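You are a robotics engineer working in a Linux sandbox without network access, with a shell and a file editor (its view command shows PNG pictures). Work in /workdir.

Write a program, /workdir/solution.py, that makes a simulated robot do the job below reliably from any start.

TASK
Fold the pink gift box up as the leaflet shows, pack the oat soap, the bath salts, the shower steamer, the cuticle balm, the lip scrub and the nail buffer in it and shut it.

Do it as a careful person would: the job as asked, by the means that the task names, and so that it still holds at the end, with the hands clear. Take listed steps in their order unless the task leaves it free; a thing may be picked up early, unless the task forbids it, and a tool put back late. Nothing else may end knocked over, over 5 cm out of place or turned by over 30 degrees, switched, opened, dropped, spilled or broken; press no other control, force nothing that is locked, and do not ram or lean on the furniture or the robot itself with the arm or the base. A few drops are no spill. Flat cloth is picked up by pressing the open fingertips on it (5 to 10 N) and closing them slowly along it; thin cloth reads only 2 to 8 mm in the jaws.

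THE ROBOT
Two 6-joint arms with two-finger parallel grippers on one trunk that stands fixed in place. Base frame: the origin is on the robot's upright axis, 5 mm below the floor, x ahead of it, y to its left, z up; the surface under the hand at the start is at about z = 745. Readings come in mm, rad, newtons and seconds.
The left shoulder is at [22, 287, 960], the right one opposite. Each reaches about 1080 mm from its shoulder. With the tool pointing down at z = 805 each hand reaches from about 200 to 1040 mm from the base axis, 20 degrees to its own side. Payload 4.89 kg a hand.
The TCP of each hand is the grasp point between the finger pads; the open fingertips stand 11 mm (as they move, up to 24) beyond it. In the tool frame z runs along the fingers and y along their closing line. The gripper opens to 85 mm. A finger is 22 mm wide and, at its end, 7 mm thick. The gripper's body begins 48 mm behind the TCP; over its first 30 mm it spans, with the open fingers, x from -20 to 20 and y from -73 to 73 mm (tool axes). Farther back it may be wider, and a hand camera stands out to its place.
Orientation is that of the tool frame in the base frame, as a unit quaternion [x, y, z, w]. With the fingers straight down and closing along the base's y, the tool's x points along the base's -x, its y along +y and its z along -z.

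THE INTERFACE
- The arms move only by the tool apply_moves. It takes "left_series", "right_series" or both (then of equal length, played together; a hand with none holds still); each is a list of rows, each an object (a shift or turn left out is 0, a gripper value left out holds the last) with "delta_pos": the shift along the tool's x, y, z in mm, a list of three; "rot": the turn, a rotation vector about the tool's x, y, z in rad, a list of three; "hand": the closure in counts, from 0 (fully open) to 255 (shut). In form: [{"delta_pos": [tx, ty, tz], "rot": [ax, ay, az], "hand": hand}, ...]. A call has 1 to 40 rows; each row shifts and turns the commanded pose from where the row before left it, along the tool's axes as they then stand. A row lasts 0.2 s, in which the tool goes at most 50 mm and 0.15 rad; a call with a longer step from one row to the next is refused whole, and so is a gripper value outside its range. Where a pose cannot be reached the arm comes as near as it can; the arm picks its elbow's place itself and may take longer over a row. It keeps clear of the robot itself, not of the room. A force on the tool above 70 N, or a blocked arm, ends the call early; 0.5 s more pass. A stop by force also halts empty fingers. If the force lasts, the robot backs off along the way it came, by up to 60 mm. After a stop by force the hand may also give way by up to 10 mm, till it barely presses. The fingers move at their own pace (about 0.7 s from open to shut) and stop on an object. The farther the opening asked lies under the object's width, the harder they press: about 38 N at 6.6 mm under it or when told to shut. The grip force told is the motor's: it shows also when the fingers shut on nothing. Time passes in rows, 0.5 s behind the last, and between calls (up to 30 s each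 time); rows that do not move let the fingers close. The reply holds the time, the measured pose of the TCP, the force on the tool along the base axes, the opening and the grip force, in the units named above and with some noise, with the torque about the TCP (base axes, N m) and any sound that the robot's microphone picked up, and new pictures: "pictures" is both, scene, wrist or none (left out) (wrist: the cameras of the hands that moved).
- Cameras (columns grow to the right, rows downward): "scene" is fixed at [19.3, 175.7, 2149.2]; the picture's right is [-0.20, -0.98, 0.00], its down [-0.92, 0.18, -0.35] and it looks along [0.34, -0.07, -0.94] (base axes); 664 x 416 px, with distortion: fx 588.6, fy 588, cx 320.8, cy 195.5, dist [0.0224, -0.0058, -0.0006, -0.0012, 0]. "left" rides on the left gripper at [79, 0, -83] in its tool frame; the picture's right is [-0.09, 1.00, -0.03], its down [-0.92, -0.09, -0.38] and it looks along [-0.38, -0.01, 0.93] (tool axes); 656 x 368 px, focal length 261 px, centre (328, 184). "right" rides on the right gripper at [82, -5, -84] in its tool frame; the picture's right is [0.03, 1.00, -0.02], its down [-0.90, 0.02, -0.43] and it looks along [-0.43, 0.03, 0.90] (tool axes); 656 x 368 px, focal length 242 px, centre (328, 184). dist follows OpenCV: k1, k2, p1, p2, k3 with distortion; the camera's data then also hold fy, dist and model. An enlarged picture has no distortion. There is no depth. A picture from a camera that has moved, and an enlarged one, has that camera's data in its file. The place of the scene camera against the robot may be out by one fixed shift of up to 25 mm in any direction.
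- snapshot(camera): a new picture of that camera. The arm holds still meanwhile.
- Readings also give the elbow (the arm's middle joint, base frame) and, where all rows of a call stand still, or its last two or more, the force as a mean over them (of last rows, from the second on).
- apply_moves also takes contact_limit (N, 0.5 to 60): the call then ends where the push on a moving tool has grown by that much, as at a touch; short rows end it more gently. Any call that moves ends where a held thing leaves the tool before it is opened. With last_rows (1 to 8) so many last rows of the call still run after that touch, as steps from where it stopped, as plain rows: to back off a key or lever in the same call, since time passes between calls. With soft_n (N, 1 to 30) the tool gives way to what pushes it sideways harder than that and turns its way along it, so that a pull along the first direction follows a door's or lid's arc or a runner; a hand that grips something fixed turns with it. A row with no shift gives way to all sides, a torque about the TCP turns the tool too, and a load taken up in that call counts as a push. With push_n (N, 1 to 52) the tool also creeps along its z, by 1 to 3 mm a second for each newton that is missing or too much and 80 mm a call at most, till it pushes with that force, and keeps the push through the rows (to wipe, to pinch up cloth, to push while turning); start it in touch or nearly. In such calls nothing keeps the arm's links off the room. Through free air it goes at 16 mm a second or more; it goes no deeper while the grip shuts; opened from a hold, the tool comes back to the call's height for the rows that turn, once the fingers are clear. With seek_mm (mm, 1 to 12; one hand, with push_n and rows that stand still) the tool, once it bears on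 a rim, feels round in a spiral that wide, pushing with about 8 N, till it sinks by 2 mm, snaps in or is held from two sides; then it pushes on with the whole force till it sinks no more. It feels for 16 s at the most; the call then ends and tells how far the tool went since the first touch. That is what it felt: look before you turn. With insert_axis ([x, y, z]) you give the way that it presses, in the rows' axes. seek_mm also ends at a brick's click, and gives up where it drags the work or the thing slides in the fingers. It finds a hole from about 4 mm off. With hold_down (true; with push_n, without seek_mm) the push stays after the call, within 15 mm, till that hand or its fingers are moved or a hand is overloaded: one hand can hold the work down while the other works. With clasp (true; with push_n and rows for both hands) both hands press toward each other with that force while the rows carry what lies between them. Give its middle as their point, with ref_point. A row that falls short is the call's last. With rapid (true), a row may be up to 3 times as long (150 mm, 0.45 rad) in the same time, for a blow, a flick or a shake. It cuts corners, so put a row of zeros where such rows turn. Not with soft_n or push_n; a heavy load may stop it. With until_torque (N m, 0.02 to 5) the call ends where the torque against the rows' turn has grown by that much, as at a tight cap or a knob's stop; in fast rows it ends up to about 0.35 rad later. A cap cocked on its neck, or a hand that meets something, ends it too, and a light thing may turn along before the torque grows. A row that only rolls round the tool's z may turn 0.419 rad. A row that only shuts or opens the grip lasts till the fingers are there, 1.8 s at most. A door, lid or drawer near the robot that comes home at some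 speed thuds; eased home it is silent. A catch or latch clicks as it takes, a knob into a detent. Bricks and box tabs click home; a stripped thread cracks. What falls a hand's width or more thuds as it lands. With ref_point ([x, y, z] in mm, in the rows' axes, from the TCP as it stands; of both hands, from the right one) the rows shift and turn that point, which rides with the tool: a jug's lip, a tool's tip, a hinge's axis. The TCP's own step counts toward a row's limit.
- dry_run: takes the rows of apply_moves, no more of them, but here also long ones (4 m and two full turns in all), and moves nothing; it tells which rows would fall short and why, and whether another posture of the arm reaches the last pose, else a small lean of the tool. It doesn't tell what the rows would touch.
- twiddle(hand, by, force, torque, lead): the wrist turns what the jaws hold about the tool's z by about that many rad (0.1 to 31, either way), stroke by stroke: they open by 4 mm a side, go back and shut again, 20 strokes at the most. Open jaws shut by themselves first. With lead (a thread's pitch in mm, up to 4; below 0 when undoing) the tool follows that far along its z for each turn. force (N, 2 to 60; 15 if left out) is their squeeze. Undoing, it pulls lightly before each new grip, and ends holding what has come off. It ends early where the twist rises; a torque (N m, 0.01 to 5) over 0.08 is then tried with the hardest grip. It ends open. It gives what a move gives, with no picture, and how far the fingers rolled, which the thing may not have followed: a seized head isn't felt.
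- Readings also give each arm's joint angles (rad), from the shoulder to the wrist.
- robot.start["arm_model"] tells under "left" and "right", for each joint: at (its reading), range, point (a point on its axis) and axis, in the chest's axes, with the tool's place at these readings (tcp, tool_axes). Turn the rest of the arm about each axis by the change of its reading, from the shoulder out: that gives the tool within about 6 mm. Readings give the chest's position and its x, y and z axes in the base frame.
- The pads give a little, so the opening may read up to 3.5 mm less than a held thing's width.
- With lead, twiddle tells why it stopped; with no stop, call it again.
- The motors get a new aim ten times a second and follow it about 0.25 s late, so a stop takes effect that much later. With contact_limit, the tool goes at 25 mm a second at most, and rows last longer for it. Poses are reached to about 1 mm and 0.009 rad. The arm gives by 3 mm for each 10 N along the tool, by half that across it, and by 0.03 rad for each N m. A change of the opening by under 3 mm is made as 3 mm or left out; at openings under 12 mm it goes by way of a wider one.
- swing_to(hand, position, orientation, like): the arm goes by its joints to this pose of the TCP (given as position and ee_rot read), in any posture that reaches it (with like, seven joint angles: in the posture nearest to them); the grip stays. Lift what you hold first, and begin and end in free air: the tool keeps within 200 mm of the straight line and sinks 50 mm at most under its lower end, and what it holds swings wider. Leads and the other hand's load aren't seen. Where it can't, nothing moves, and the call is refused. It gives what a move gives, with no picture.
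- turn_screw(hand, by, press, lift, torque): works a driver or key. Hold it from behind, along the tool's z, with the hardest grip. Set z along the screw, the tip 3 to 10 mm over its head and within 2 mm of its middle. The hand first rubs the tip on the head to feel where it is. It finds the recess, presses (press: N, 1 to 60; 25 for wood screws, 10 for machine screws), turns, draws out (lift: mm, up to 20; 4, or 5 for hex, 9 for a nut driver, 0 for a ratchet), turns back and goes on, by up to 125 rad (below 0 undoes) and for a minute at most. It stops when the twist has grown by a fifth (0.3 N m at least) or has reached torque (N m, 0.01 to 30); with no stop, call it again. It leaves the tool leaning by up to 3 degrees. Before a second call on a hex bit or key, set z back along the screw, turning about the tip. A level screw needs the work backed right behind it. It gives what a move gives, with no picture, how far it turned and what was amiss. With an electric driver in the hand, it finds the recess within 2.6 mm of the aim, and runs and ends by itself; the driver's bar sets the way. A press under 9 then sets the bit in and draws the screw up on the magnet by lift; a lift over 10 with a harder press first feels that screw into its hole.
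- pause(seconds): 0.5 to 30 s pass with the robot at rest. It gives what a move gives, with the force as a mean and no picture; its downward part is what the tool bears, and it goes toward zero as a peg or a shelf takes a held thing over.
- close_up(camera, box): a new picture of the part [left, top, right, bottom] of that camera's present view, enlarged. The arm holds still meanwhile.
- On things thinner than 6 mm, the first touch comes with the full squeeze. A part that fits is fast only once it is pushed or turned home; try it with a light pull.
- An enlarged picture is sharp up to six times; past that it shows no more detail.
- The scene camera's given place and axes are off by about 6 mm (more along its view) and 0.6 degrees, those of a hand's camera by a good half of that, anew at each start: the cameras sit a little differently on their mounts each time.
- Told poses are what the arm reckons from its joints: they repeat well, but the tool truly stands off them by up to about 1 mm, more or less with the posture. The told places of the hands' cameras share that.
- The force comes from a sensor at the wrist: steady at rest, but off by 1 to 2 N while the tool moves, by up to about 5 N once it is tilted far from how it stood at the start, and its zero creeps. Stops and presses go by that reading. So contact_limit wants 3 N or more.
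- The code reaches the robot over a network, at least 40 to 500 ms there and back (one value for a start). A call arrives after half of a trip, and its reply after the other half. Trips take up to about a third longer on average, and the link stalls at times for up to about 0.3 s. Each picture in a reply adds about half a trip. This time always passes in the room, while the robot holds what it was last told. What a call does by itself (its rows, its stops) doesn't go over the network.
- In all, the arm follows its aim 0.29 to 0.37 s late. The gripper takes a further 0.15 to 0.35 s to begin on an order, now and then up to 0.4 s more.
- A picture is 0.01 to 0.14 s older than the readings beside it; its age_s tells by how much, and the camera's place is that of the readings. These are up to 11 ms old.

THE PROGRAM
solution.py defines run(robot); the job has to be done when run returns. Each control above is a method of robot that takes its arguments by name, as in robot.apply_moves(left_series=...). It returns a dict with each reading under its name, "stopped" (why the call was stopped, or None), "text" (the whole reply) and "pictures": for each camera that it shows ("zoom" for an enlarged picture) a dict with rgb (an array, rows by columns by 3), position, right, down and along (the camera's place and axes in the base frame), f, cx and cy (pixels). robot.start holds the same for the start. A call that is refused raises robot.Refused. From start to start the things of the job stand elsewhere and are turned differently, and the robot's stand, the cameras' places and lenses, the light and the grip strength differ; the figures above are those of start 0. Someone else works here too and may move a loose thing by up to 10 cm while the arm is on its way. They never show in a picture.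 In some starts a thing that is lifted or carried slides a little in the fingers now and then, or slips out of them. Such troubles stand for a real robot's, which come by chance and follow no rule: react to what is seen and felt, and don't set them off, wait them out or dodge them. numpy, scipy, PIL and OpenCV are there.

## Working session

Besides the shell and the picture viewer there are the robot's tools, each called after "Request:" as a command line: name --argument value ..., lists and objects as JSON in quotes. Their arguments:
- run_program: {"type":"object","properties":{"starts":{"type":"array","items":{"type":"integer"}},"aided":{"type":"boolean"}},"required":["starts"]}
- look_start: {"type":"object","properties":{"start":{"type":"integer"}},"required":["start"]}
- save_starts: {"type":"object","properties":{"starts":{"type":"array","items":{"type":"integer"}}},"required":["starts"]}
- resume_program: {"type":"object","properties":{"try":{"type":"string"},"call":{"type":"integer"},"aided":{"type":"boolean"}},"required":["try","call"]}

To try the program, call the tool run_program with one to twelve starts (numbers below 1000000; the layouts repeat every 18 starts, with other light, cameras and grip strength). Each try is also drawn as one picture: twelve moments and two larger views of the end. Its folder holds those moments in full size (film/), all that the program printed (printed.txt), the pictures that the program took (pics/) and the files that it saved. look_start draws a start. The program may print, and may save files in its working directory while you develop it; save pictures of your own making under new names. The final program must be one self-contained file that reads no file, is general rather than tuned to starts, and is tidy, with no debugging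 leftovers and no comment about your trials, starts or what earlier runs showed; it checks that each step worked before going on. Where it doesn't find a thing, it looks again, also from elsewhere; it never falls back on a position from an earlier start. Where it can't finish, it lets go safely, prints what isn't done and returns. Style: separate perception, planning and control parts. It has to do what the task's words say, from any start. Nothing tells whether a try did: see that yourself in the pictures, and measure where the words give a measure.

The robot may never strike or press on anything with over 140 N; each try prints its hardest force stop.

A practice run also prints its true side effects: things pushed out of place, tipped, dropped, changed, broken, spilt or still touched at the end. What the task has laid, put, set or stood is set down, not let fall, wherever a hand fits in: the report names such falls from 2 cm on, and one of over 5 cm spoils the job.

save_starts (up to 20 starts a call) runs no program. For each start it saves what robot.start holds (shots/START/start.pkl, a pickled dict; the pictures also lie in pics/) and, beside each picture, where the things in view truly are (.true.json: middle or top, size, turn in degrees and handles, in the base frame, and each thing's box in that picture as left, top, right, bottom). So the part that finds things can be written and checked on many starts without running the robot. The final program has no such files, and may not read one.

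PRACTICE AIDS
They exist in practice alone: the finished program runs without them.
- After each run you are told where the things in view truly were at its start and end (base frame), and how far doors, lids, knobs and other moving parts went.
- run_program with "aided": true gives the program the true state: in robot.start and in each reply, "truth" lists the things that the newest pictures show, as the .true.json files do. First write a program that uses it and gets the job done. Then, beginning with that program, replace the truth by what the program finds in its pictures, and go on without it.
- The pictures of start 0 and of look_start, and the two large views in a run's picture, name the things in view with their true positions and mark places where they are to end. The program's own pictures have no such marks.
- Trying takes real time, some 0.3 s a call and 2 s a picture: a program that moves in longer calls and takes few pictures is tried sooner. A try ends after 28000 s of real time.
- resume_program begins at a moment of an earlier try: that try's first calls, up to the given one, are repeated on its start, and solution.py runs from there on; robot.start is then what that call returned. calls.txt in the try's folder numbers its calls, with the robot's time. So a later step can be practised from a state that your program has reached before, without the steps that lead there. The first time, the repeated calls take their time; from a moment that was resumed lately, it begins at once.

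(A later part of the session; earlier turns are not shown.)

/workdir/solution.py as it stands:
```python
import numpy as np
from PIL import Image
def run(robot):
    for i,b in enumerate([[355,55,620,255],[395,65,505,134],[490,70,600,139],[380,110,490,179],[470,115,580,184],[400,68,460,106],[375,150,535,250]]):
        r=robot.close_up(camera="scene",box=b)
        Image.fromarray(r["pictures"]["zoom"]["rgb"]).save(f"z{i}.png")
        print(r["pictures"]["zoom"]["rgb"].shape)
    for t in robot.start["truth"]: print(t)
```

View /tmp/a.png

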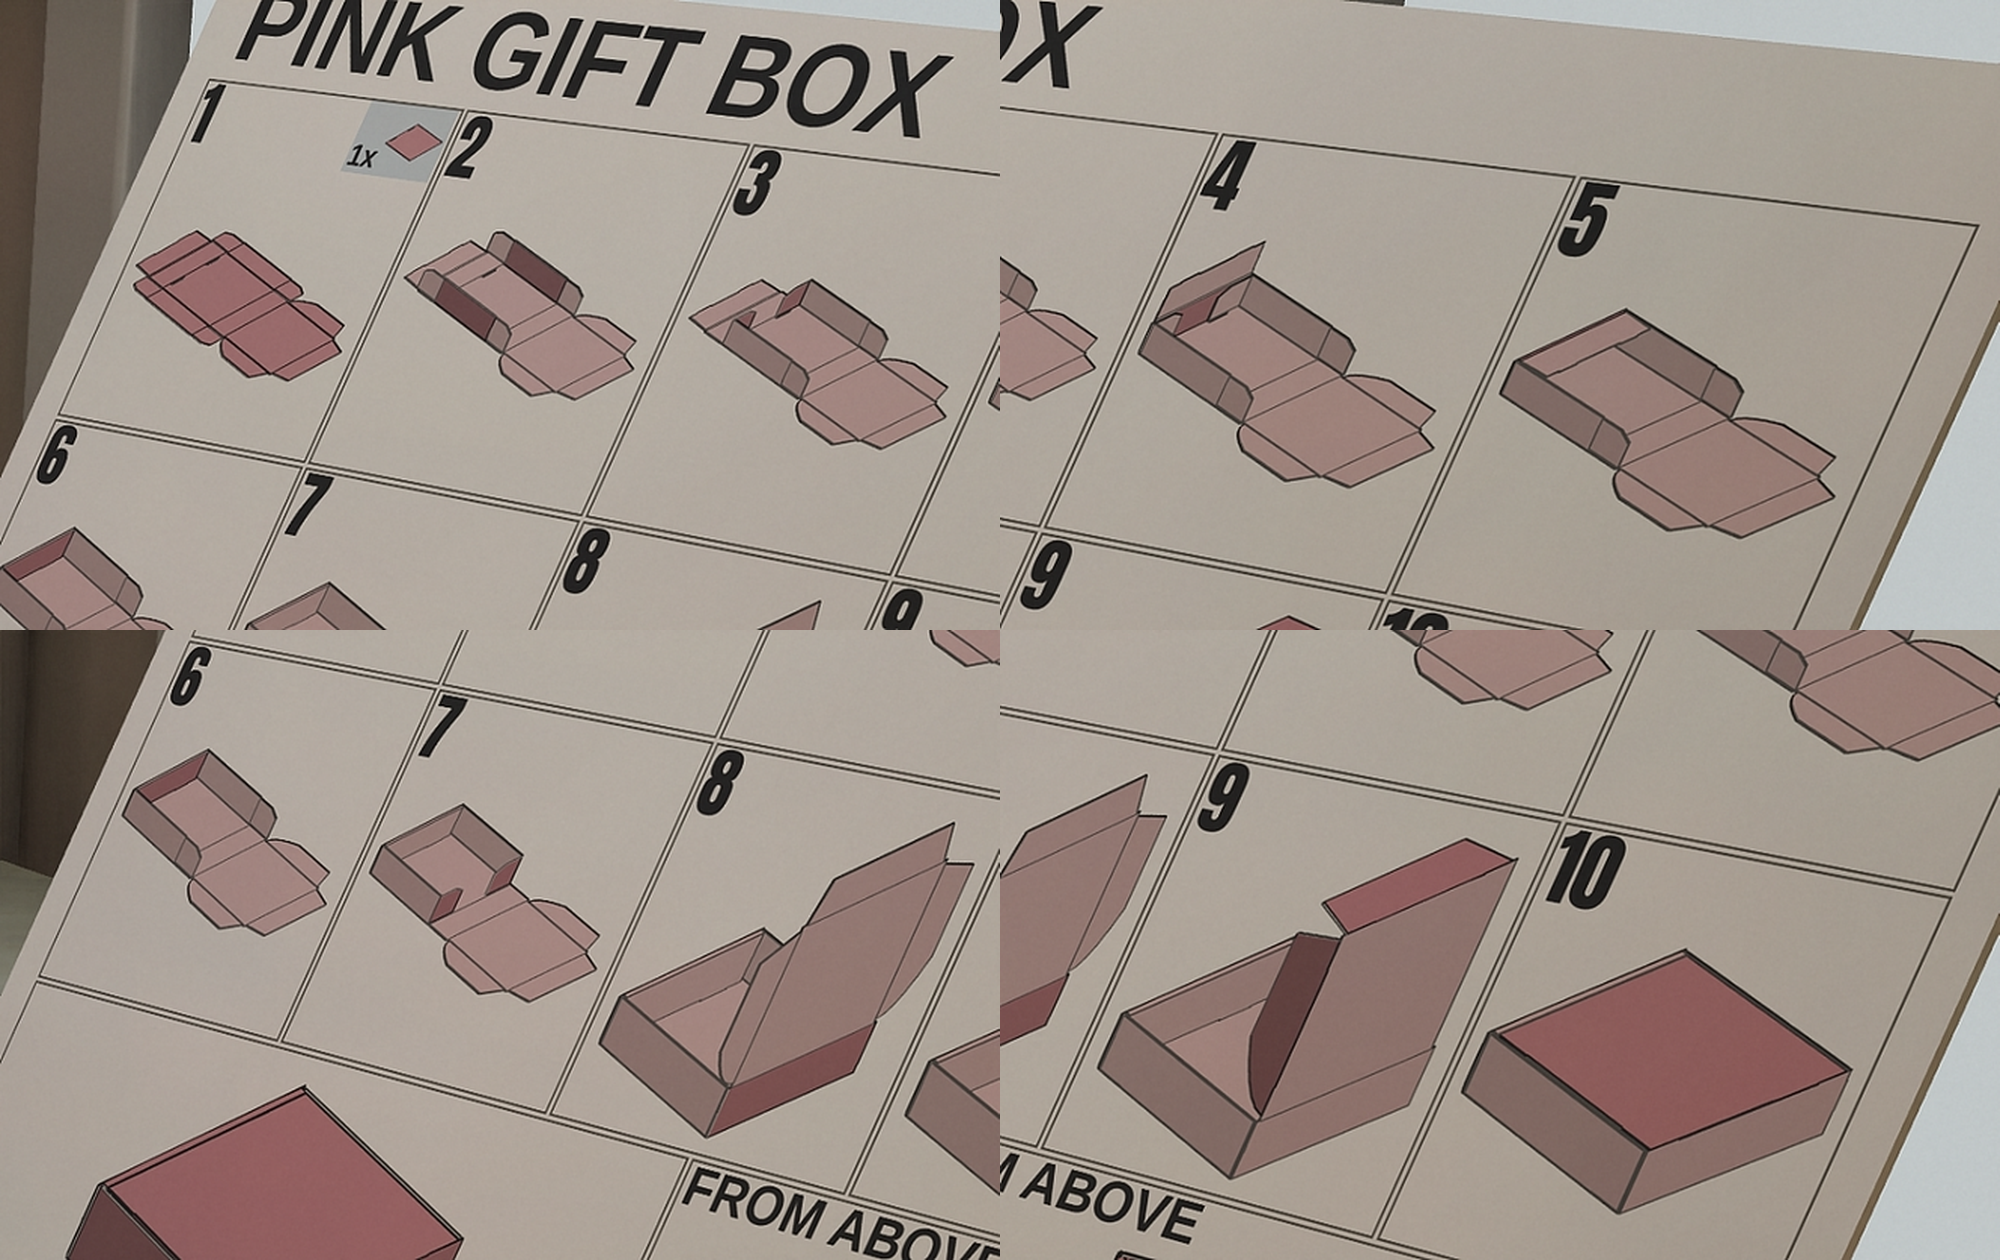

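```bash
mkdir -p /workdir/dev; cd /workdir; cat > dev/base.py <<'E'
import numpy as np, cv2, pickle
from scipy.spatial.transform import Rotation as Rot
from PIL import Image
def Rz(d): return Rot.from_euler('z',d,degrees=True).as_matrix()
def Rx(d): return Rot.from_euler('x',d,degrees=True).as_matrix()
def Ry(d): return Rot.from_euler('y',d,degrees=True).as_matrix()
DOWN=np.diag([-1.,1,-1])
A=lambda *a: np.array(a,float)
class Bot:
    def __init__(s,robot):
        s.r=robot; s.last=robot.start; s.cmd={}; s.sync(); s.n=0
        s.T={}; s.upd()
    def upd(s):
        for t in s.last.get('truth') or []: s.T[t['name'].replace('pink gift ','').replace('box ','')]=t
    def meas(s,h): return np.array(s.last[h+'_position'],float), Rot.from_quat(s.last[h+'_ee_rot']).as_matrix()
    def sync(s):
        for h in ('left','right'): s.cmd[h]=s.meas(h)
    def F(s,h): return np.array(s.last[h+'_ft_force'])
    def go(s,left=None,right=None,v=45,w=0.14,gl=None,gr=None,wait=0,**kw):
        """left/right: pose (p,R) or list of poses"""
        paths={h:(p if isinstance(p,list) else [p]) for h,p in (('left',left),('right',right)) if p is not None}
        g={'left':gl,'right':gr}
        m=max([len(p) for p in paths.values()]+[1])
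        for h in g:
            if g[h] is not None and h not in paths: paths[h]=[s.cmd[h]]*m
        rows={h:[] for h in paths}; cur={h:s.cmd[h] for h in paths}
        for k in range(m):
            n=1; d={}
            for h in paths:
                p,R=paths[h][k][:2]; p0,R0=cur[h]
                rv=Rot.from_matrix(R0.T@R).as_rotvec(); d[h]=(np.array(p)-p0,rv)
                n=max(n,int(np.ceil(np.linalg.norm(d[h][0])/v)),int(np.ceil(np.linalg.norm(rv)/w)))
            for h in paths:
                p0,R0=cur[h]; dp,rv=d[h]
                for i in range(n):
                    Ri=R0@Rot.from_rotvec(rv*i/n).as_matrix()
                    row={'delta_pos':(Ri.T@dp/n).tolist(),'rot':(rv/n).tolist()}
                    if g[h] is not None: row['hand']=g[h]
                    if len(paths[h][k])>2: row['hand']=paths[h][k][2]
                    rows[h].append(row)
                cur[h]=(np.array(paths[h][k][0],float),paths[h][k][1])
        for h in rows: rows[h]+=[{} for _ in range(wait)]
        N=len(next(iter(rows.values())))
        for i in range(0,N,40):
            k2=dict(kw)
            if i+40<N: k2.pop('pictures',None)
            s.last=s.r.apply_moves(**{h+'_series':rows[h][i:i+40] for h in rows},**k2); s.n+=1
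            s.upd()
            if s.last['stopped']:
                for h in rows: s.cmd[h]=s.meas(h)
                if 'contact_limit' not in kw: print('STOP',s.n,s.last['stopped'])
                return s.last
        for h in rows: s.cmd[h]=cur[h] if 'push_n' not in kw and 'soft_n' not in kw else s.meas(h)
        return s.last
    def snap(s,cam,name=None):
        r=s.r.snapshot(camera=cam); s.n+=1
        for t in r.get('truth') or []: s.T[t['name'].replace('pink gift ','').replace('box ','')]=t
        p=r['pictures'][cam]
        if name: pickle.dump(p,open(name+'.pkl','wb')); Image.fromarray(p['rgb']).save(name+'.png')
        return p
    def zoom(s,cam,box,name):
        r=s.r.close_up(camera=cam,box=[int(b) for b in box]); s.n+=1
        for t in r.get('truth') or []: s.T[t['name'].replace('pink gift ','').replace('box ','')]=t
        p=r['pictures']['zoom']; pickle.dump(p,open(name+'.pkl','wb')); Image.fromarray(p['rgb']).save(name+'.png')
        return p
    def look(s,P,size,name):
        c=s.scene
        d=np.array(P)-c['position']; z=d@c['along']; u=c['cx']+c['f']*(d@c['right'])/z; v=c['cy']+c['f']*(d@c['down'])/z
        a=min(size/2*c['f']/z,330); b=a*416/664
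        u=np.clip(u,a,664-a); v=np.clip(v,b,416-b)
        return s.zoom('scene',[u-a,v-b,u+a,v+b],name)
    def ang(s):
        return ' '.join(f"{''.join(w[0] for w in k.split()) if ' ' in k else k}={t['now']:.0f}" for k,t in s.T.items() if 'now' in t and abs(t['now'])>0.5)+f" box={s.T['box']['centre']},{s.T['box']['yaw']},{s.T['box'].get('tilt')}"
E
cat > dev/e1.py <<'E'
def run(robot):
    b=Bot(robot); b.scene=robot.start['pictures']['scene']
    c=A(*b.T['box']['centre']); B=Rz(b.T['box']['yaw'])
    Rl=B@Ry(22)@DOWN
    def cam(p): return (c+B@A(*p)-Rl@A(79,0,-83),Rl)
    b.go(left=cam((-30,80,380))); b.snap('left','top')
    for k,t in b.T.items():
        if 'now' in t: print(k,np.round(B.T@(A(*t['centre'])-c),1),'piv',np.round(B.T@(A(*t['pivot'])-c),1),np.round(B.T@A(*t['axis']),1),[np.round(B.T@(A(*h)-c),1) for h in t.get('handles',[])],t['shut_open'])
    for i,bx in enumerate([[100,0,340,135],[100,120,340,255],[320,0,560,135],[320,120,560,255]]): b.zoom('left',bx,f'top{i}')
    b.go(left=(c+B@A(0,-60,100),B@DOWN))
    print(b.last['text'])
    P=b.cmd['left'][0]
    d=P-b.scene['position']; az=np.degrees(np.arctan2(d[1],d[0])); print(b.scene['position'],az)
    P=P+A(0,0,60)
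    b.go(left=(P,Rz(az)@DOWN)); b.look(P+A(0,0,80),360,'g0')
    b.go(gl=255); b.look(P+A(0,0,80),360,'g1');b.look(P+A(0,0,10),140,'g2')
    b.go(left=(P,Rz(az-90)@DOWN)); b.look(P+A(0,0,80),360,'g3')
    print(b.last['text'])
E
cat > dev/mk.sh <<'E'
#!/bin/bash
cd /workdir/dev; cat "$@" > ../solution.py
E
cat > dev/mont.py <<'E'
import sys,glob
from PIL import Image, ImageDraw
cols=int(sys.argv[1]); w=int(sys.argv[2]); fs=sys.argv[3:]
ims=[Image.open(f).convert('RGB') for f in fs]
h=max(int(w*i.height/i.width) for i in ims)
W=Image.new('RGB',(w*cols,h*((len(ims)+cols-1)//cols)))
for k,(i,f) in enumerate(zip(ims,fs)):
    i=i.resize((w,int(w*i.height/i.width)),Image.LANCZOS); ImageDraw.Draw(i).text((3,3),'/'.join(f.split('/')[-2:]),fill=(255,255,0))
    W.paste(i,(w*(k%cols),h*(k//cols)))
W.save('/tmp/a.png')
E
chmod +x dev/mk.sh; dev/mk.sh base.py e1.py
```

```text
(no output)
```

Request:
run_program --starts '[3]' --aided true

```text
start 3: the program ran to its end; ended at 15 s after 14 calls; force stops 0; side effects: none; picture: runs/003_start3/film.png
truly, at the start (base frame, mm): pink gift box middle [603.0, 241.0, 743.0], turned 18.0 degrees; oat soap middle [463.0, -218.0, 759.0], turned 126.0 degrees; pink gift box inside top [602.0, 242.0, 744.0], turned 18.0 degrees; bath salts middle [535.0, -243.0, 761.0], turned 15.0 degrees; shower steamer middle [510.0, -69.0, 759.0], turned -5.0 degrees; cuticle balm middle [500.0, -130.0, 757.0], turned -11.0 degrees; lip scrub middle [578.0, -150.0, 760.0], turned 147.0 degrees; nail buffer middle [575.0, -78.0, 758.0], turned 133.0 degrees; pink gift box left side middle [487.0, 203.0, 743.0], turned to 0.0 degrees (shut 90.0, open 0.0); pink gift box front wall middle [638.0, 130.0, 743.0],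 turned to -0.0 degrees (shut 90.0, open 0.0); pink gift box left front ear middle [523.0, 92.0, 743.0], turned to -0.0 degrees (shut 90.0, open 0.0); pink gift box wall top middle [647.0, 104.0, 743.0], turned to -0.0 degrees (shut 90.0, open 0.0); pink gift box inner wall middle [656.0, 77.0, 743.0], turned to -0.0 degrees (shut 90.0, open 0.0); pink gift box back wall middle [567.0, 351.0, 743.0], turned to -0.0 degrees (shut 90.0, open 0.0); pink gift box left back ear middle [452.0, 313.0, 743.0], turned to 0.0 degrees (shut 90.0, open 0.0); pink gift box right side middle [719.0, 278.0, 743.0], turned to 0.0 degrees (shut 90.0, open 0.0)
truly, at the end (base frame, mm): pink gift box middle [603.0, 241.0, 743.0], turned 18.0 degrees; oat soap middle [463.0, -218.0, 759.0], turned 126.0 degrees; pink gift box inside top [602.0, 242.0, 744.0], turned 18.0 degrees; bath salts middle [535.0, -243.0, 761.0], turned 15.0 degrees; shower steamer middle [510.0, -69.0, 759.0], turned -5.0 degrees; cuticle balm middle [500.0, -130.0, 757.0], turned -11.0 degrees; lip scrub middle [578.0, -150.0, 760.0], turned 147.0 degrees; nail buffer middle [575.0, -78.0, 758.0], turned 133.0 degrees; pink gift box front wall middle [638.0, 130.0, 743.0], turned to -0.0 degrees (shut 90.0, open 0.0); pink gift box wall top middle [647.0, 104.0, 743.0], turned to -0.0 degrees (shut 90.0, open 0.0); pink gift box inner wall middle [656.0, 77.0, 743.0], turned to -0.0 degrees (shut 90.0, open 0.0); pink gift box right front ear middle [755.0, 167.0, 743.0], turned to -0.0 degrees (shut 90.0, open 0.0); pink gift box left front ear middle [523.0, 92.0, 743.0], turned to -0.0 degrees (shut 90.0, open 0.0); pink gift box right side middle [719.0, 278.0, 743.0], turned to 0.0 degrees (shut 90.0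, open 0.0); pink gift box left side middle [487.0, 203.0, 743.0], turned to 0.0 degrees (shut 90.0, open 0.0); pink gift box back wall middle [567.0, 351.0, 743.0], turned to -0.0 degrees (shut 90.0, open 0.0)
truly, parts that move: pink gift box left side turns from 90 (shut) to 0 (open) degrees: 0 at the start, 0 to 0 on the way, 0 at the end; pink gift box front wall turns from 90 (shut) to 0 (open) degrees: -0 at the start, -0 to -0 on the way, -0 at the end; pink gift box left front ear turns from 90 (shut) to 0 (open) degrees: -0 at the start, -0 to -0 on the way, -0 at the end; pink gift box wall top turns from 90 (shut) to 0 (open) degrees: -0 at the start, -0 to -0 on the way, -0 at the end; pink gift box inner wall turns from 90 (shut) to 0 (open) degrees: -0 at the start, -0 to -0 on the way, -0 at the end; pink gift box back wall turns from 90 (shut) to 0 (open) degrees: -0 at the start, -0 to -0 on the way, -0 at the end; pink gift box left back ear turns from 90 (shut) to 0 (open) degrees: 0 at the start, 0 to 0 on the way, 0 at the end; pink gift box right side turns from 90 (shut) to 0 (open) degrees: 0 at the start, 0 to 0 on the way, 0 at the end
-143.9    0. ] piv [  -0.8 -141.7    0. ] [-1. -0.  0.] [] [90.0, 0.0]
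inner wall [  -0.3 -172.4    0. ] piv [  -0.5 -147.1    0. ] [-1. -0.  0.] [array([  -0.8, -190.1,    0. ])] [90.0, 0.0]
back wall [ -0.2 115.7   0. ] piv [-0.4 89.5  0. ] [1. 0. 0.] [] [90.0, 0.0]
left back ear [-121.4  115.1    0. ] piv [-123.    87.3    0. ] [1. 0. 0.] [array([-111.4,  136.1,    0. ])] [90.0, 0.0]
right side [121.8  -0.7   0. ] piv [95.5 -0.5  0. ] [ 0. -1.  0.] [] [90.0, 0.0]
right back ear [121.2 114.1   0. ] piv [122.7  86.3   0. ] [1. 0. 0.] [array([117.6, 135.3,   0. ])] [90.0, 0.0]
lid [2.000e-01 2.271e+02 0.000e+00] piv [ -0.4 141.    0. ] [1. 0. 0.] [] [90.0, 0.0]
right lid wing [113.  231.4   0. ] piv [ 92.8 227.4   0. ] [ 0. -1.  0.] [array([129.4, 242.9,   0. ])] [90.0, 0.0]
left lid wing [-113.1  231.3    0. ] piv [-92.2 227.6   0. ] [-0.  1.  0.] [array([-129. ,  243.8,    0. ])] [90.0, 0.0]
time: 5.8
left_position: [621.1, 184.3, 843.2]
left_ee_rot: [-0.156, 0.988, 0.001, -0.003]
left_ft_force: [-0.3, -0.1, 0.5]
left_wrist_torque: [0.01, -0.05, 0.01]
left_finger_gap: 85.2
left_grasp_force: 0.1
left_joint angles: [0.176, 0.476, 0.0, 1.792, 2.264, 1.571, 0.489]
left_elbow: [251.0, 379.1, 1338.1]
right_position: [535.6, -270.6, 1079.2]
right_ee_rot: [0.0, 1.0, 0.0, 0.0]
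right_ft_force: [0.2, 0.1, -1.2]
right_wrist_torque: [-0.01, 0.02, 0.01]
right_finger_gap: 85.2
right_grasp_force: 0.2
right_joint angles: [0.033, -0.016, 0.0, 1.751, 1.735, 1.571, 0.033]
right_elbow: [53.0, -413.0, 1385.1]
left joints allow a turn about the tool's z of: [3.491, -2.443]
chest position: [-0.0, -0.1, 960.0]
chest axes: [[1.0, -0.0001, 0.0], [0.0001, 1.0, 0.0], [0.0, 0.0, 1.0]]
[ 154.5 -670.6 1113.7] 61.34149755070002
time: 14.5
left_position: [621.0, 183.9, 902.9]
left_ee_rot: [0.246, 0.969, -0.003, 0.001]
left_ft_force: [-0.2, -0.2, -0.7]
left_wrist_torque: [0.03, -0.02, 0.0]
left_finger_gap: 0.0
left_grasp_force: 32.6
left_joint angles: [0.175, 0.389, 0.0, 1.742, 2.133, 1.566, -0.323]
left_elbow: [218.1, 384.8, 1353.1]
right_position: [535.7, -270.5, 1079.1]
right_ee_rot: [0.0, 1.0, 0.0, 0.0]
right_ft_force: [0.5, 0.1, -1.2]
right_wrist_torque: [-0.02, 0.06, -0.01]
right_finger_gap: 85.2
right_grasp_force: 0.1
right_joint angles: [0.033, -0.016, 0.0, 1.749, 1.735, 1.571, 0.033]
right_elbow: [53.0, -413.0, 1385.1]
left joints allow a turn about the tool's z of: [2.618, -3.316]
chest position: [0.1, -0.1, 960.0]
chest axes: [[1.0, 0.0, 0.0], [0.0, 1.0, 0.0], [0.0, 0.0, 1.0]]
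```

```bash
cd /workdir; R=runs/003_start3; head -16 $R/printed.txt | cut -c1-160; python3 dev/mont.py 3 660 $R/top.png $R/top[0-3].png $R/g[0-3].png
```

```text
left side [-122.1   -0.3    0. ] piv [-95.8  -0.4   0. ] [-0.  1.  0.] [] [90.0, 0.0]
front wall [  -1.  -116.4    0. ] piv [ -0.9 -90.1   0. ] [-1. -0.  0.] [] [90.0, 0.0]
left front ear [-122.1 -117.     0. ] piv [-123.   -87.3    0. ] [-1. -0.  0.] [array([-111.5, -139.4,    0. ])] [90.0, 0.0]
wall top [  -0.5 -143.9    0. ] piv [  -0.8 -141.7    0. ] [-1. -0.  0.] [] [90.0, 0.0]
inner wall [  -0.3 -172.4    0. ] piv [  -0.5 -147.1    0. ] [-1. -0.  0.] [array([  -0.8, -190.1,    0. ])] [90.0, 0.0]
back wall [ -0.2 115.7   0. ] piv [-0.4 89.5  0. ] [1. 0. 0.] [] [90.0, 0.0]
left back ear [-121.4  115.1    0. ] piv [-123.    87.3    0. ] [1. 0. 0.] [array([-111.4,  136.1,    0. ])] [90.0, 0.0]
right side [121.8  -0.7   0. ] piv [95.5 -0.5  0. ] [ 0. -1.  0.] [] [90.0, 0.0]
right back ear [121.2 114.1   0. ] piv [122.7  86.3   0. ] [1. 0. 0.] [array([117.6, 135.3,   0. ])] [90.0, 0.0]
lid [2.000e-01 2.271e+02 0.000e+00] piv [ -0.4 141.    0. ] [1. 0. 0.] [] [90.0, 0.0]
right lid wing [113.  231.4   0. ] piv [ 92.8 227.4   0. ] [ 0. -1.  0.] [array([129.4, 242.9,   0. ])] [90.0, 0.0]
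left lid wing [-113.1  231.3    0. ] piv [-92.2 227.6   0. ] [-0.  1.  0.] [array([-129. ,  243.8,    0. ])] [90.0, 0.0]
time: 5.8
left_position: [621.1, 184.3, 843.2]
left_ee_rot: [-0.156, 0.988, 0.001, -0.003]
left_ft_force: [-0.3, -0.1, 0.5]
```

View /tmp/a.png

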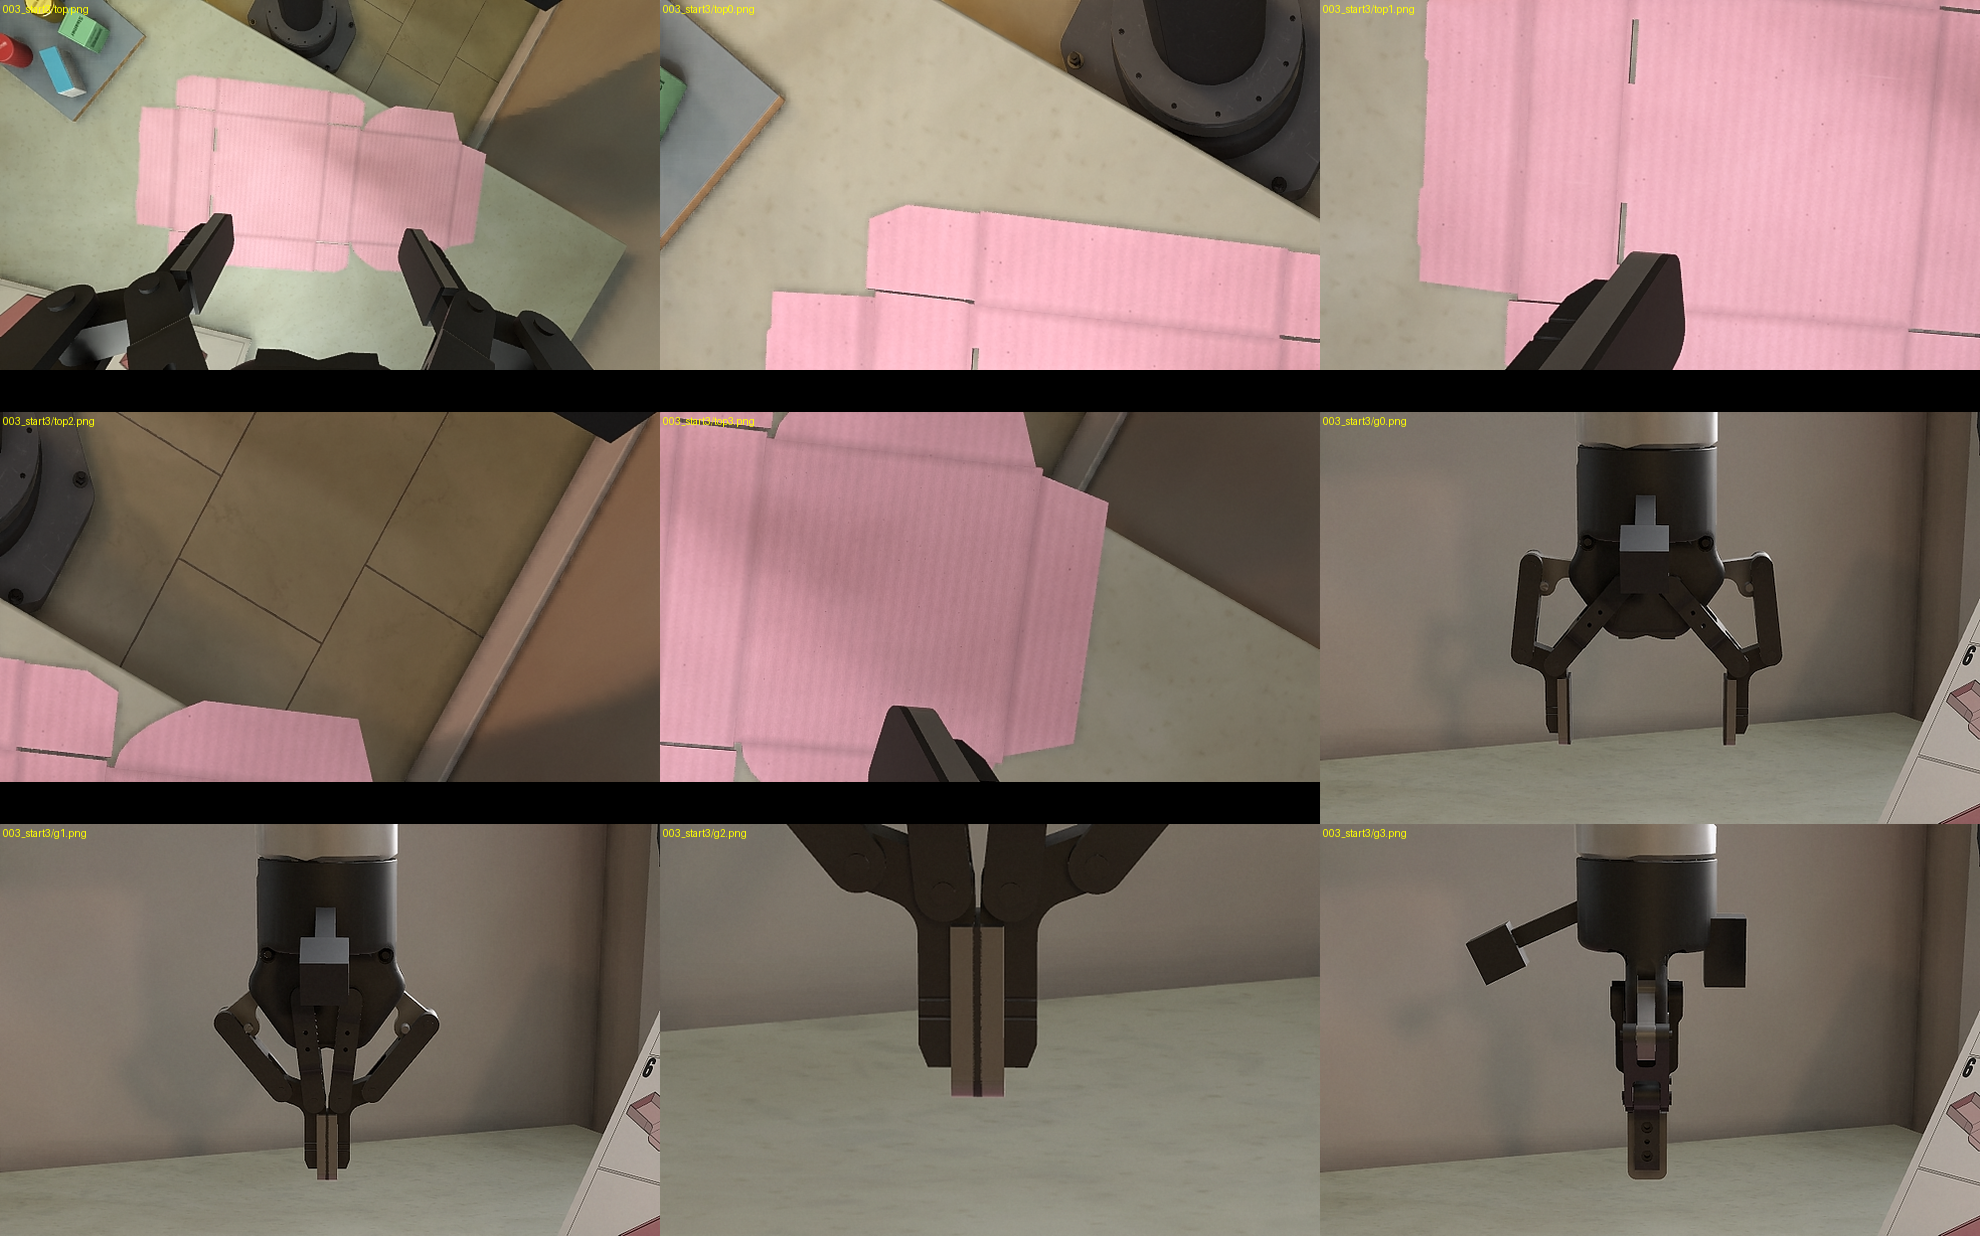

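```bash
cd /workdir; cat > /tmp/r.py <<'E'
exec(open('/workdir/dev/base.py').read())
R='runs/003_start3/'
c=A(603,241,743.8);B=Rz(18.2)
S=3.2
ys=np.arange(-215,375,1/S); xs=np.arange(-165,165,1/S)
Y,X=np.meshgrid(ys,xs)
P=c+np.stack([X,Y,0*X],-1)@B.T
out=None
for n in ['top','top0','top1','top2','top3']:
    p=pickle.load(open(R+n+'.pkl','rb'))
    d=P-p['position']; z=d@p['along']; u=p['cx']+p['f']*(d@p['right'])/z-.5; v=p['cy']+p['f']*(d@p['down'])/z-.5
    im=cv2.remap(p['rgb'],u.astype('f'),v.astype('f'),cv2.INTER_CUBIC)
    m=(u>1)&(v>1)&(u<p['rgb'].shape[1]-2)&(v<p['rgb'].shape[0]-2)
    if out is None: out=im
    out[m]=im[m]
    print({k:v for k,v in p.items() if k!='rgb'})
o=out.copy()
for y in range(-200,375,20):
    cv2.line(o,(int((y+215)*S),0),(int((y+215)*S),2000),(0,0,255),1); cv2.putText(out,str(y),(int((y+215)*S),12),0,.4,(0,0,0))
for x in range(-160,165,20):
    cv2.line(o,(0,int((x+165)*S)),(3000,int((x+165)*S)),(0,0,255),1); cv2.putText(out,str(x),(0,int((x+165)*S)),0,.4,(0,0,0))
Image.fromarray(cv2.addWeighted(o,.2,out,.8,0)).save('/tmp/a.png')
E
python3 /tmp/r.py | cut -c1-330 | head -2
```

```text
{'position': array([ 551.8,  307. , 1121. ]), 'right': array([-0.3974,  0.9159,  0.0568]), 'down': array([0.9168, 0.3936, 0.0668]), 'along': array([ 0.0389,  0.0786, -0.9961]), 'f': 230.5, 'cx': 328.0, 'cy': 184.0, 'age_s': 0.048}
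{'position': array([ 551.9,  306.8, 1120.9]), 'right': array([-0.397 ,  0.9161,  0.0569]), 'down': array([0.917 , 0.3931, 0.0672]), 'along': array([ 0.0392,  0.0789, -0.9961]), 'f': 628.3, 'cx': 622.4, 'cy': 501.6, 'age_s': 0.027}
```

View /tmp/a.png

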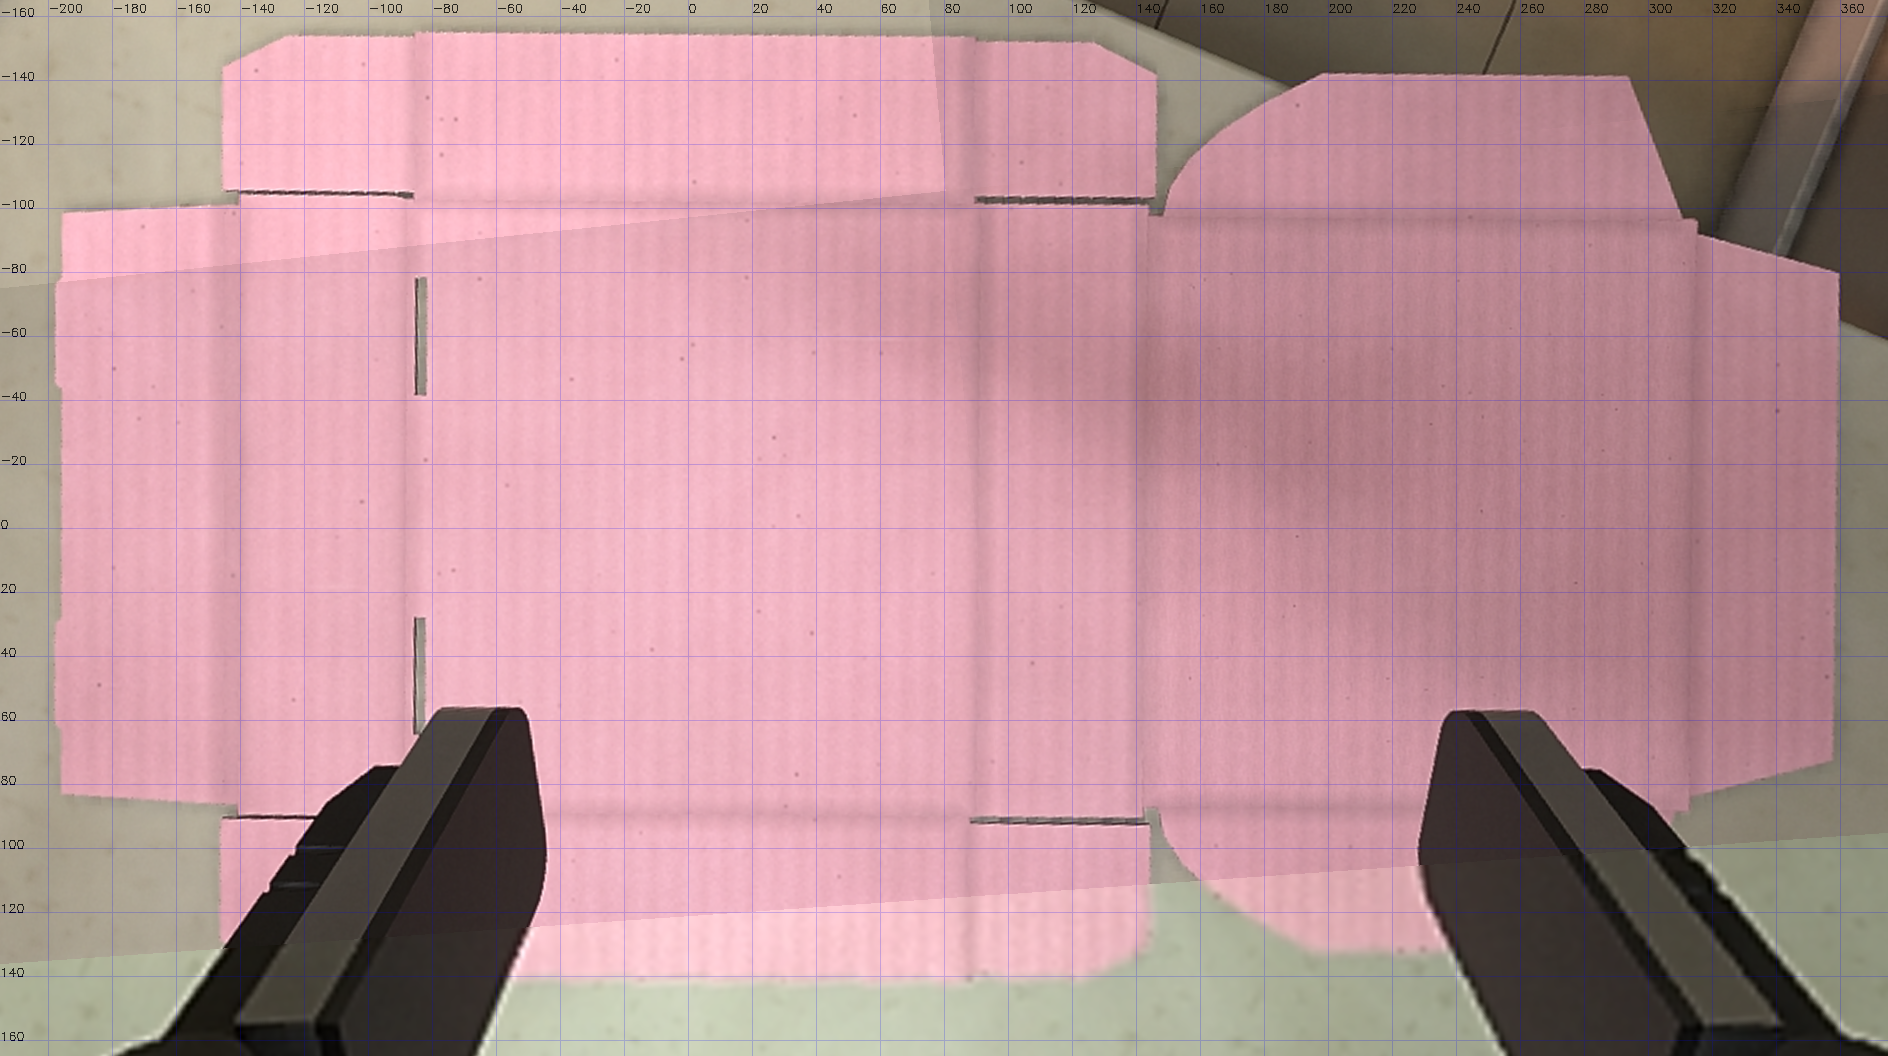

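```bash
cd /workdir; cat >> dev/base.py <<'E'
TIP=24.
def tipof(pose): return pose[0]+pose[1][:,2]*TIP
class Fr:
    def __init__(s,c,yaw): s.c=np.array(c,float); s.B=Rz(yaw)
    def __call__(s,p,R,off=(0,0,TIP),g=None):
        Rw=s.B@R@DOWN
        r=(s.c+s.B@A(*p)-Rw@A(*off),Rw)
        return r if g is None else r+(g,)
    def loc(s,P): return s.B.T@(P-s.c)
    def w(s,*p): return s.c+s.B@A(*p)
def rep(b,f,tag=''):
    o=f'{b.n} {tag} '
    for h in ('left','right'):
        o+=f"{h[0].upper()}{np.round(f.loc(tipof(b.meas(h))),1).tolist()} F{np.round(f.B.T@b.F(h),1).tolist()} "
    snd=[l for l in b.last['text'].split('\n') if 'sound' in l or 'hear' in l]
    print((o+b.ang()).replace(', ',','),*snd)
E
cat > dev/e2.py <<'E'
def run(robot):
    b=Bot(robot); b.scene=robot.start['pictures']['scene']
    c=A(*b.T['box']['centre']); c[2]-=1; f=Fr(c,b.T['box']['yaw'])
    RL=Rx(-25); RR=Rx(0)@Rz(90)
    b.go(left=f((20,60,120),RL),right=f((-160,-40,120),RR),gl=255,gr=255); rep(b,f)
    b.go(left=f((20,60,15),RL),right=f((-160,-40,10),RR),pictures='scene'); rep(b,f)
    b.go(left=f((20,60,-10),RL),v=2,contact_limit=15); rep(b,f,'L down'); print(b.last['stopped'])
    b.go(right=f((-160,-40,-10),RR),v=1,contact_limit=3); rep(b,f,'R down')
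    b.go(right=b.cmd['right'],wait=2); rep(b,f,'wait')
    z=f.loc(tipof(b.meas('right')))[2]
    for dz in (.3,.6,.9,1.2,1.5,2,2.5):
        b.go(right=f((-160,-40,z+dz),RR),wait=2); rep(b,f,f'dz{dz}')
        if abs(b.F('right')[2])<1.5: break
    z0=z+dz
    b.go(right=f((-150,-40,z0),RR),v=.5,contact_limit=4); rep(b,f,'edge')
    x0=f.loc(tipof(b.meas('right')))[0]
    r=-x0-7-95.7-0.5
    for a in (3,6,10,20,30,45):
        b.go(right=f((-95.7-7-r*np.cos(np.radians(a)),-40,z0+r*np.sin(np.radians(min(a,25)))),RR),v=3,wait=2); rep(b,f,f'a{a}')
    b.look(f.w(-50,0,20),400,'a')
    for x in (-125,-115,-108):
        b.go(right=f((x,-40,25),RR),v=5,wait=2); rep(b,f,f'x{x}')
    b.look(f.w(-50,0,20),400,'b')
    b.go(right=f((-170,-40,25),RR),v=10,wait=2); rep(b,f,'off')
    b.go(right=f((-170,-40,35),RR),wait=20); rep(b,f,'off')
    for x in (-95,-80,-70):
        b.go(right=f((x,-40,35),RR),v=10,wait=2); rep(b,f,f'x{x}')
        b.go(right=f((-170,-40,35),RR),v=10,wait=2); rep(b,f,'off')
    b.go(right=f((-170,-40,35),RR),wait=39); rep(b,f,'off')
    b.look(f.w(-50,0,20),400,'c')
E
dev/mk.sh base.py e2.py
```

```text
(no output)
```

Request:
run_program --starts '[3]' --aided true

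```text
start 3: the program ran to its end; ended at 71 s after 28 calls; force stops 0; side effects: gift box is still touched; picture: runs/004_start3/film.png
truly, at the start (base frame, mm): pink gift box middle [603.0, 241.0, 743.0], turned 18.0 degrees; oat soap middle [463.0, -218.0, 759.0], turned 126.0 degrees; pink gift box inside top [602.0, 242.0, 744.0], turned 18.0 degrees; bath salts middle [535.0, -243.0, 761.0], turned 15.0 degrees; shower steamer middle [510.0, -69.0, 759.0], turned -5.0 degrees; cuticle balm middle [500.0, -130.0, 757.0], turned -11.0 degrees; lip scrub middle [578.0, -150.0, 760.0], turned 147.0 degrees; nail buffer middle [575.0, -78.0, 758.0], turned 133.0 degrees; pink gift box left side middle [487.0, 203.0, 743.0], turned to 0.0 degrees (shut 90.0, open 0.0); pink gift box front wall middle [638.0, 130.0, 743.0], turned to -0.0 degrees (shut 90.0, open 0.0); pink gift box left front ear middle [523.0, 92.0, 743.0], turned to -0.0 degrees (shut 90.0, open 0.0); pink gift box wall top middle [647.0, 104.0, 743.0], turned to -0.0 degrees (shut 90.0, open 0.0); pink gift box inner wall middle [656.0, 77.0, 743.0], turned to -0.0 degrees (shut 90.0, open 0.0); pink gift box back wall middle [567.0, 351.0, 743.0], turned to -0.0 degrees (shut 90.0, open 0.0); pink gift box left back ear middle [452.0, 313.0, 743.0], turned to 0.0 degrees (shut 90.0, open 0.0); pink gift box right side middle [719.0, 278.0, 743.0], turned to 0.0 degrees (shut 90.0, open 0.0)
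truly, at the end (base frame, mm): pink gift box middle [603.0, 241.0, 743.0], turned 18.0 degrees; oat soap middle [463.0, -218.0, 759.0], turned 126.0 degrees; pink gift box inside top [603.0, 242.0, 744.0], turned 18.0 degrees; bath salts middle [535.0, -243.0, 761.0], turned 15.0 degrees; shower steamer middle [510.0, -69.0, 759.0], turned -5.0 degrees; cuticle balm middle [500.0, -130.0, 757.0], turned -11.0 degrees; lip scrub middle [578.0, -150.0, 760.0], turned 147.0 degrees; nail buffer middle [575.0, -78.0, 758.0], turned 133.0 degrees; pink gift box back wall middle [567.0, 351.0, 743.0], turned to 0.0 degrees (shut 90.0, open 0.0); pink gift box left side middle [487.0, 203.0, 743.0], turned to -0.0 degrees (shut 90.0, open 0.0); pink gift box left front ear middle [523.0, 92.0, 743.0], turned to 0.0 degrees (shut 90.0, open 0.0); pink gift box right back ear middle [683.0, 388.0, 743.0], turned to 0.0 degrees (shut 90.0, open 0.0); pink gift box right side middle [719.0, 278.0, 743.0], turned to -0.0 degrees (shut 90.0, open 0.0); pink gift box left back ear middle [452.0, 313.0, 743.0], turned to 0.0 degrees (shut 90.0, open 0.0); pink gift box lid middle [533.0, 457.0, 743.0], turned to 0.0 degrees (shut 90.0, open 0.0); pink gift box right lid wing middle [639.0, 496.0, 743.0], turned to 0.0 degrees (shut 90.0, open 0.0)
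truly, parts that move: pink gift box left side turns from 90 (shut) to 0 (open) degrees: 0 at the start, 0 to 0 on the way, -0 at the end; pink gift box front wall turns from 90 (shut) to 0 (open) degrees: -0 at the start, -0 to -0 on the way, -0 at the end; pink gift box left front ear turns from 90 (shut) to 0 (open) degrees: -0 at the start, -0 to -0 on the way, 0 at the end; pink gift box wall top turns from 90 (shut) to 0 (open) degrees: -0 at the start, -0 to -0 on the way, 0 at the end; pink gift box inner wall turns from 90 (shut) to 0 (open) degrees: -0 at the start, -0 to -0 on the way, -0 at the end; pink gift box back wall turns from 90 (shut) to 0 (open) degrees: -0 at the start, -0 to -0 on the way, 0 at the end; pink gift box left back ear turns from 90 (shut) to 0 (open) degrees: 0 at the start, 0 to 0 on the way, 0 at the end; pink gift box right side turns from 90 (shut) to 0 (open) degrees: 0 at the start, 0 to 0 on the way, -0 at the end
ommanded pose now lies on the row's line, as far along as the tool got
4 R down L[20.0,60.1,3.6] F[0.2,-0.2,1.7] R[-159.7,-39.7,0.2] F[-0.5,-0.2,-0.2]  box=[603.0,241.0,743.0],18.0,0
5 wait L[20.0,60.1,3.6] F[0.3,-0.1,1.3] R[-159.6,-39.7,0.2] F[-0.4,0.0,-0.3]  box=[603.0,241.0,743.0],18.0,0
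6 dz0.3 L[20.0,60.1,3.6] F[0.1,-0.0,1.1] R[-159.6,-39.7,0.2] F[-0.3,-0.0,-0.3]  box=[603.0,241.0,743.0],18.0,0
7 edge L[20.0,60.2,3.6] F[0.1,-0.3,1.1] R[-151.8,-39.9,1.5] F[0.3,-0.1,1.4]  box=[603.0,241.0,743.0],18.0,0
8 a3 L[20.0,60.2,3.6] F[0.1,-0.1,1.1] R[-151.9,-39.9,1.7] F[0.5,-0.5,-0.7]  box=[603.0,241.0,743.0],18.0,0
9 a6 L[20.0,60.2,3.6] F[-0.3,0.1,1.1] R[-151.8,-39.9,3.8] F[0.2,0.5,-1.5]  box=[603.0,241.0,743.0],18.0,0
10 a10 L[20.0,60.2,3.6] F[-0.3,-0.0,1.1] R[-151.5,-40.5,8.0] F[-0.0,0.3,-1.7]  box=[603.0,241.0,743.0],18.0,0
11 a20 L[20.0,60.2,3.6] F[-0.1,-0.2,1.1] R[-149.4,-40.3,16.0] F[-0.4,0.3,-1.4]  box=[603.0,241.0,743.0],18.0,0
12 a30 L[20.0,60.2,3.6] F[-0.1,0.1,0.8] R[-145.4,-39.8,19.2] F[-0.0,0.2,-1.1]  box=[603.0,241.0,743.0],18.0,0
13 a45 L[20.0,60.2,3.6] F[-0.3,-0.1,1.0] R[-137.6,-40.4,19.7] F[-0.1,-0.1,-1.3]  box=[603.0,241.0,743.0],18.0,0
15 x-125 L[20.0,60.2,3.6] F[-0.2,-0.0,1.2] R[-125.9,-39.7,24.0] F[-1.0,-1.1,-1.2]  box=[603.0,241.0,743.0],18.0,0
16 x-115 L[20.0,60.2,3.6] F[-0.3,-0.1,1.3] R[-115.5,-40.3,23.3] F[-0.5,0.7,-0.7]  box=[603.0,241.0,743.0],18.0,0
17 x-108 L[20.0,60.2,3.6] F[0.3,-0.2,1.1] R[-109.4,-39.9,23.3] F[-0.4,-0.2,-0.9]  box=[603.0,241.0,743.0],18.0,0
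19 off L[20.0,60.2,3.6] F[-0.2,0.5,1.5] R[-171.1,-40.3,24.0] F[0.2,-0.4,-1.2]  box=[603.0,241.0,743.0],18.0,0
20 off L[20.0,60.2,3.6] F[-0.1,-0.2,1.3] R[-171.0,-40.4,33.2] F[0.3,0.1,-1.8]  box=[603.0,241.0,743.0],18.0,0
21 x-95 L[20.0,60.2,3.6] F[0.1,-0.3,1.3] R[-96.0,-40.2,33.7] F[-0.8,-0.4,-2.1]  box=[603.0,241.0,743.0],18.0,0
22 off L[20.0,60.1,3.6] F[-0.0,-0.1,1.3] R[-171.1,-40.4,33.5] F[0.1,-0.3,-1.3]  box=[603.0,241.0,743.0],18.0,0
23 x-80 L[20.0,60.2,3.6] F[0.0,-0.2,1.2] R[-81.0,-40.2,33.8] F[-1.1,-0.4,-1.3]  box=[603.0,241.0,743.0],18.0,0
24 off L[20.0,60.2,3.6] F[0.2,-0.5,1.2] R[-171.1,-40.0,34.0] F[0.0,-0.3,-1.1]  box=[603.0,241.0,743.0],18.0,0
25 x-70 L[19.9,60.2,3.6] F[-0.3,-0.1,1.2] R[-71.3,-40.4,33.8] F[-0.7,-0.4,-1.4]  box=[603.0,241.0,743.0],18.0,0
26 off L[20.0,60.1,3.6] F[0.5,0.2,1.0] R[-171.1,-39.9,33.9] F[0.3,-0.2,-1.1]  box=[603.0,241.0,743.0],18.0,0
27 off L[20.0,60.1,3.6] F[0.2,0.3,1.4] R[-171.1,-39.9,33.9] F[0.4,-0.1,-1.1]  box=[603.0,241.0,743.0],18.0,0
```

```bash
cd /workdir; R=runs/004_start3; head -6 $R/printed.txt | cut -c1-700; head -8 $R/calls.txt | cut -c1-400
```

```text
1  L[19.8,59.5,119.6] F[-0.9,-0.6,0.6] R[-159.6,-39.8,120.2] F[-0.1,-0.6,-1.2]  box=[603.0,241.0,743.0],18.0,0
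2  L[19.3,60.1,15.4] F[-0.3,-0.6,1.1] R[-159.3,-39.9,10.1] F[-0.5,-0.4,-1.0]  box=[603.0,241.0,743.0],18.0,0
3 L down L[19.9,60.1,3.4] F[-0.5,-0.4,2.8] R[-159.4,-40.0,10.0] F[-0.9,-0.2,-1.1]  box=[603.0,241.0,743.0],18.0,0
stopped in row 12 (left hand): the force on the tool changed by as much as was asked; the commanded pose now lies on the row's line, as far along as the tool got
4 R down L[20.0,60.1,3.6] F[0.2,-0.2,1.7] R[-159.7,-39.7,0.2] F[-0.5,-0.2,-0.2]  box=[603.0,241.0,743.0],18.0,0
5 wait L[20.0,60.1,3.6] F[0.3,-0.1,1.3] R[-159.6,-39.7,0.2] F[-0.4,0.0,-0.3]  box=[603.0,241.0,743.0],18.0,0
1 3.6 s apply_moves
2 5.0 s apply_moves
3 8.2 s apply_moves
4 11.4 s apply_moves
5 12.9 s apply_moves
6 14.4 s apply_moves
7 18.7 s apply_moves
8 20.2 s apply_moves
```

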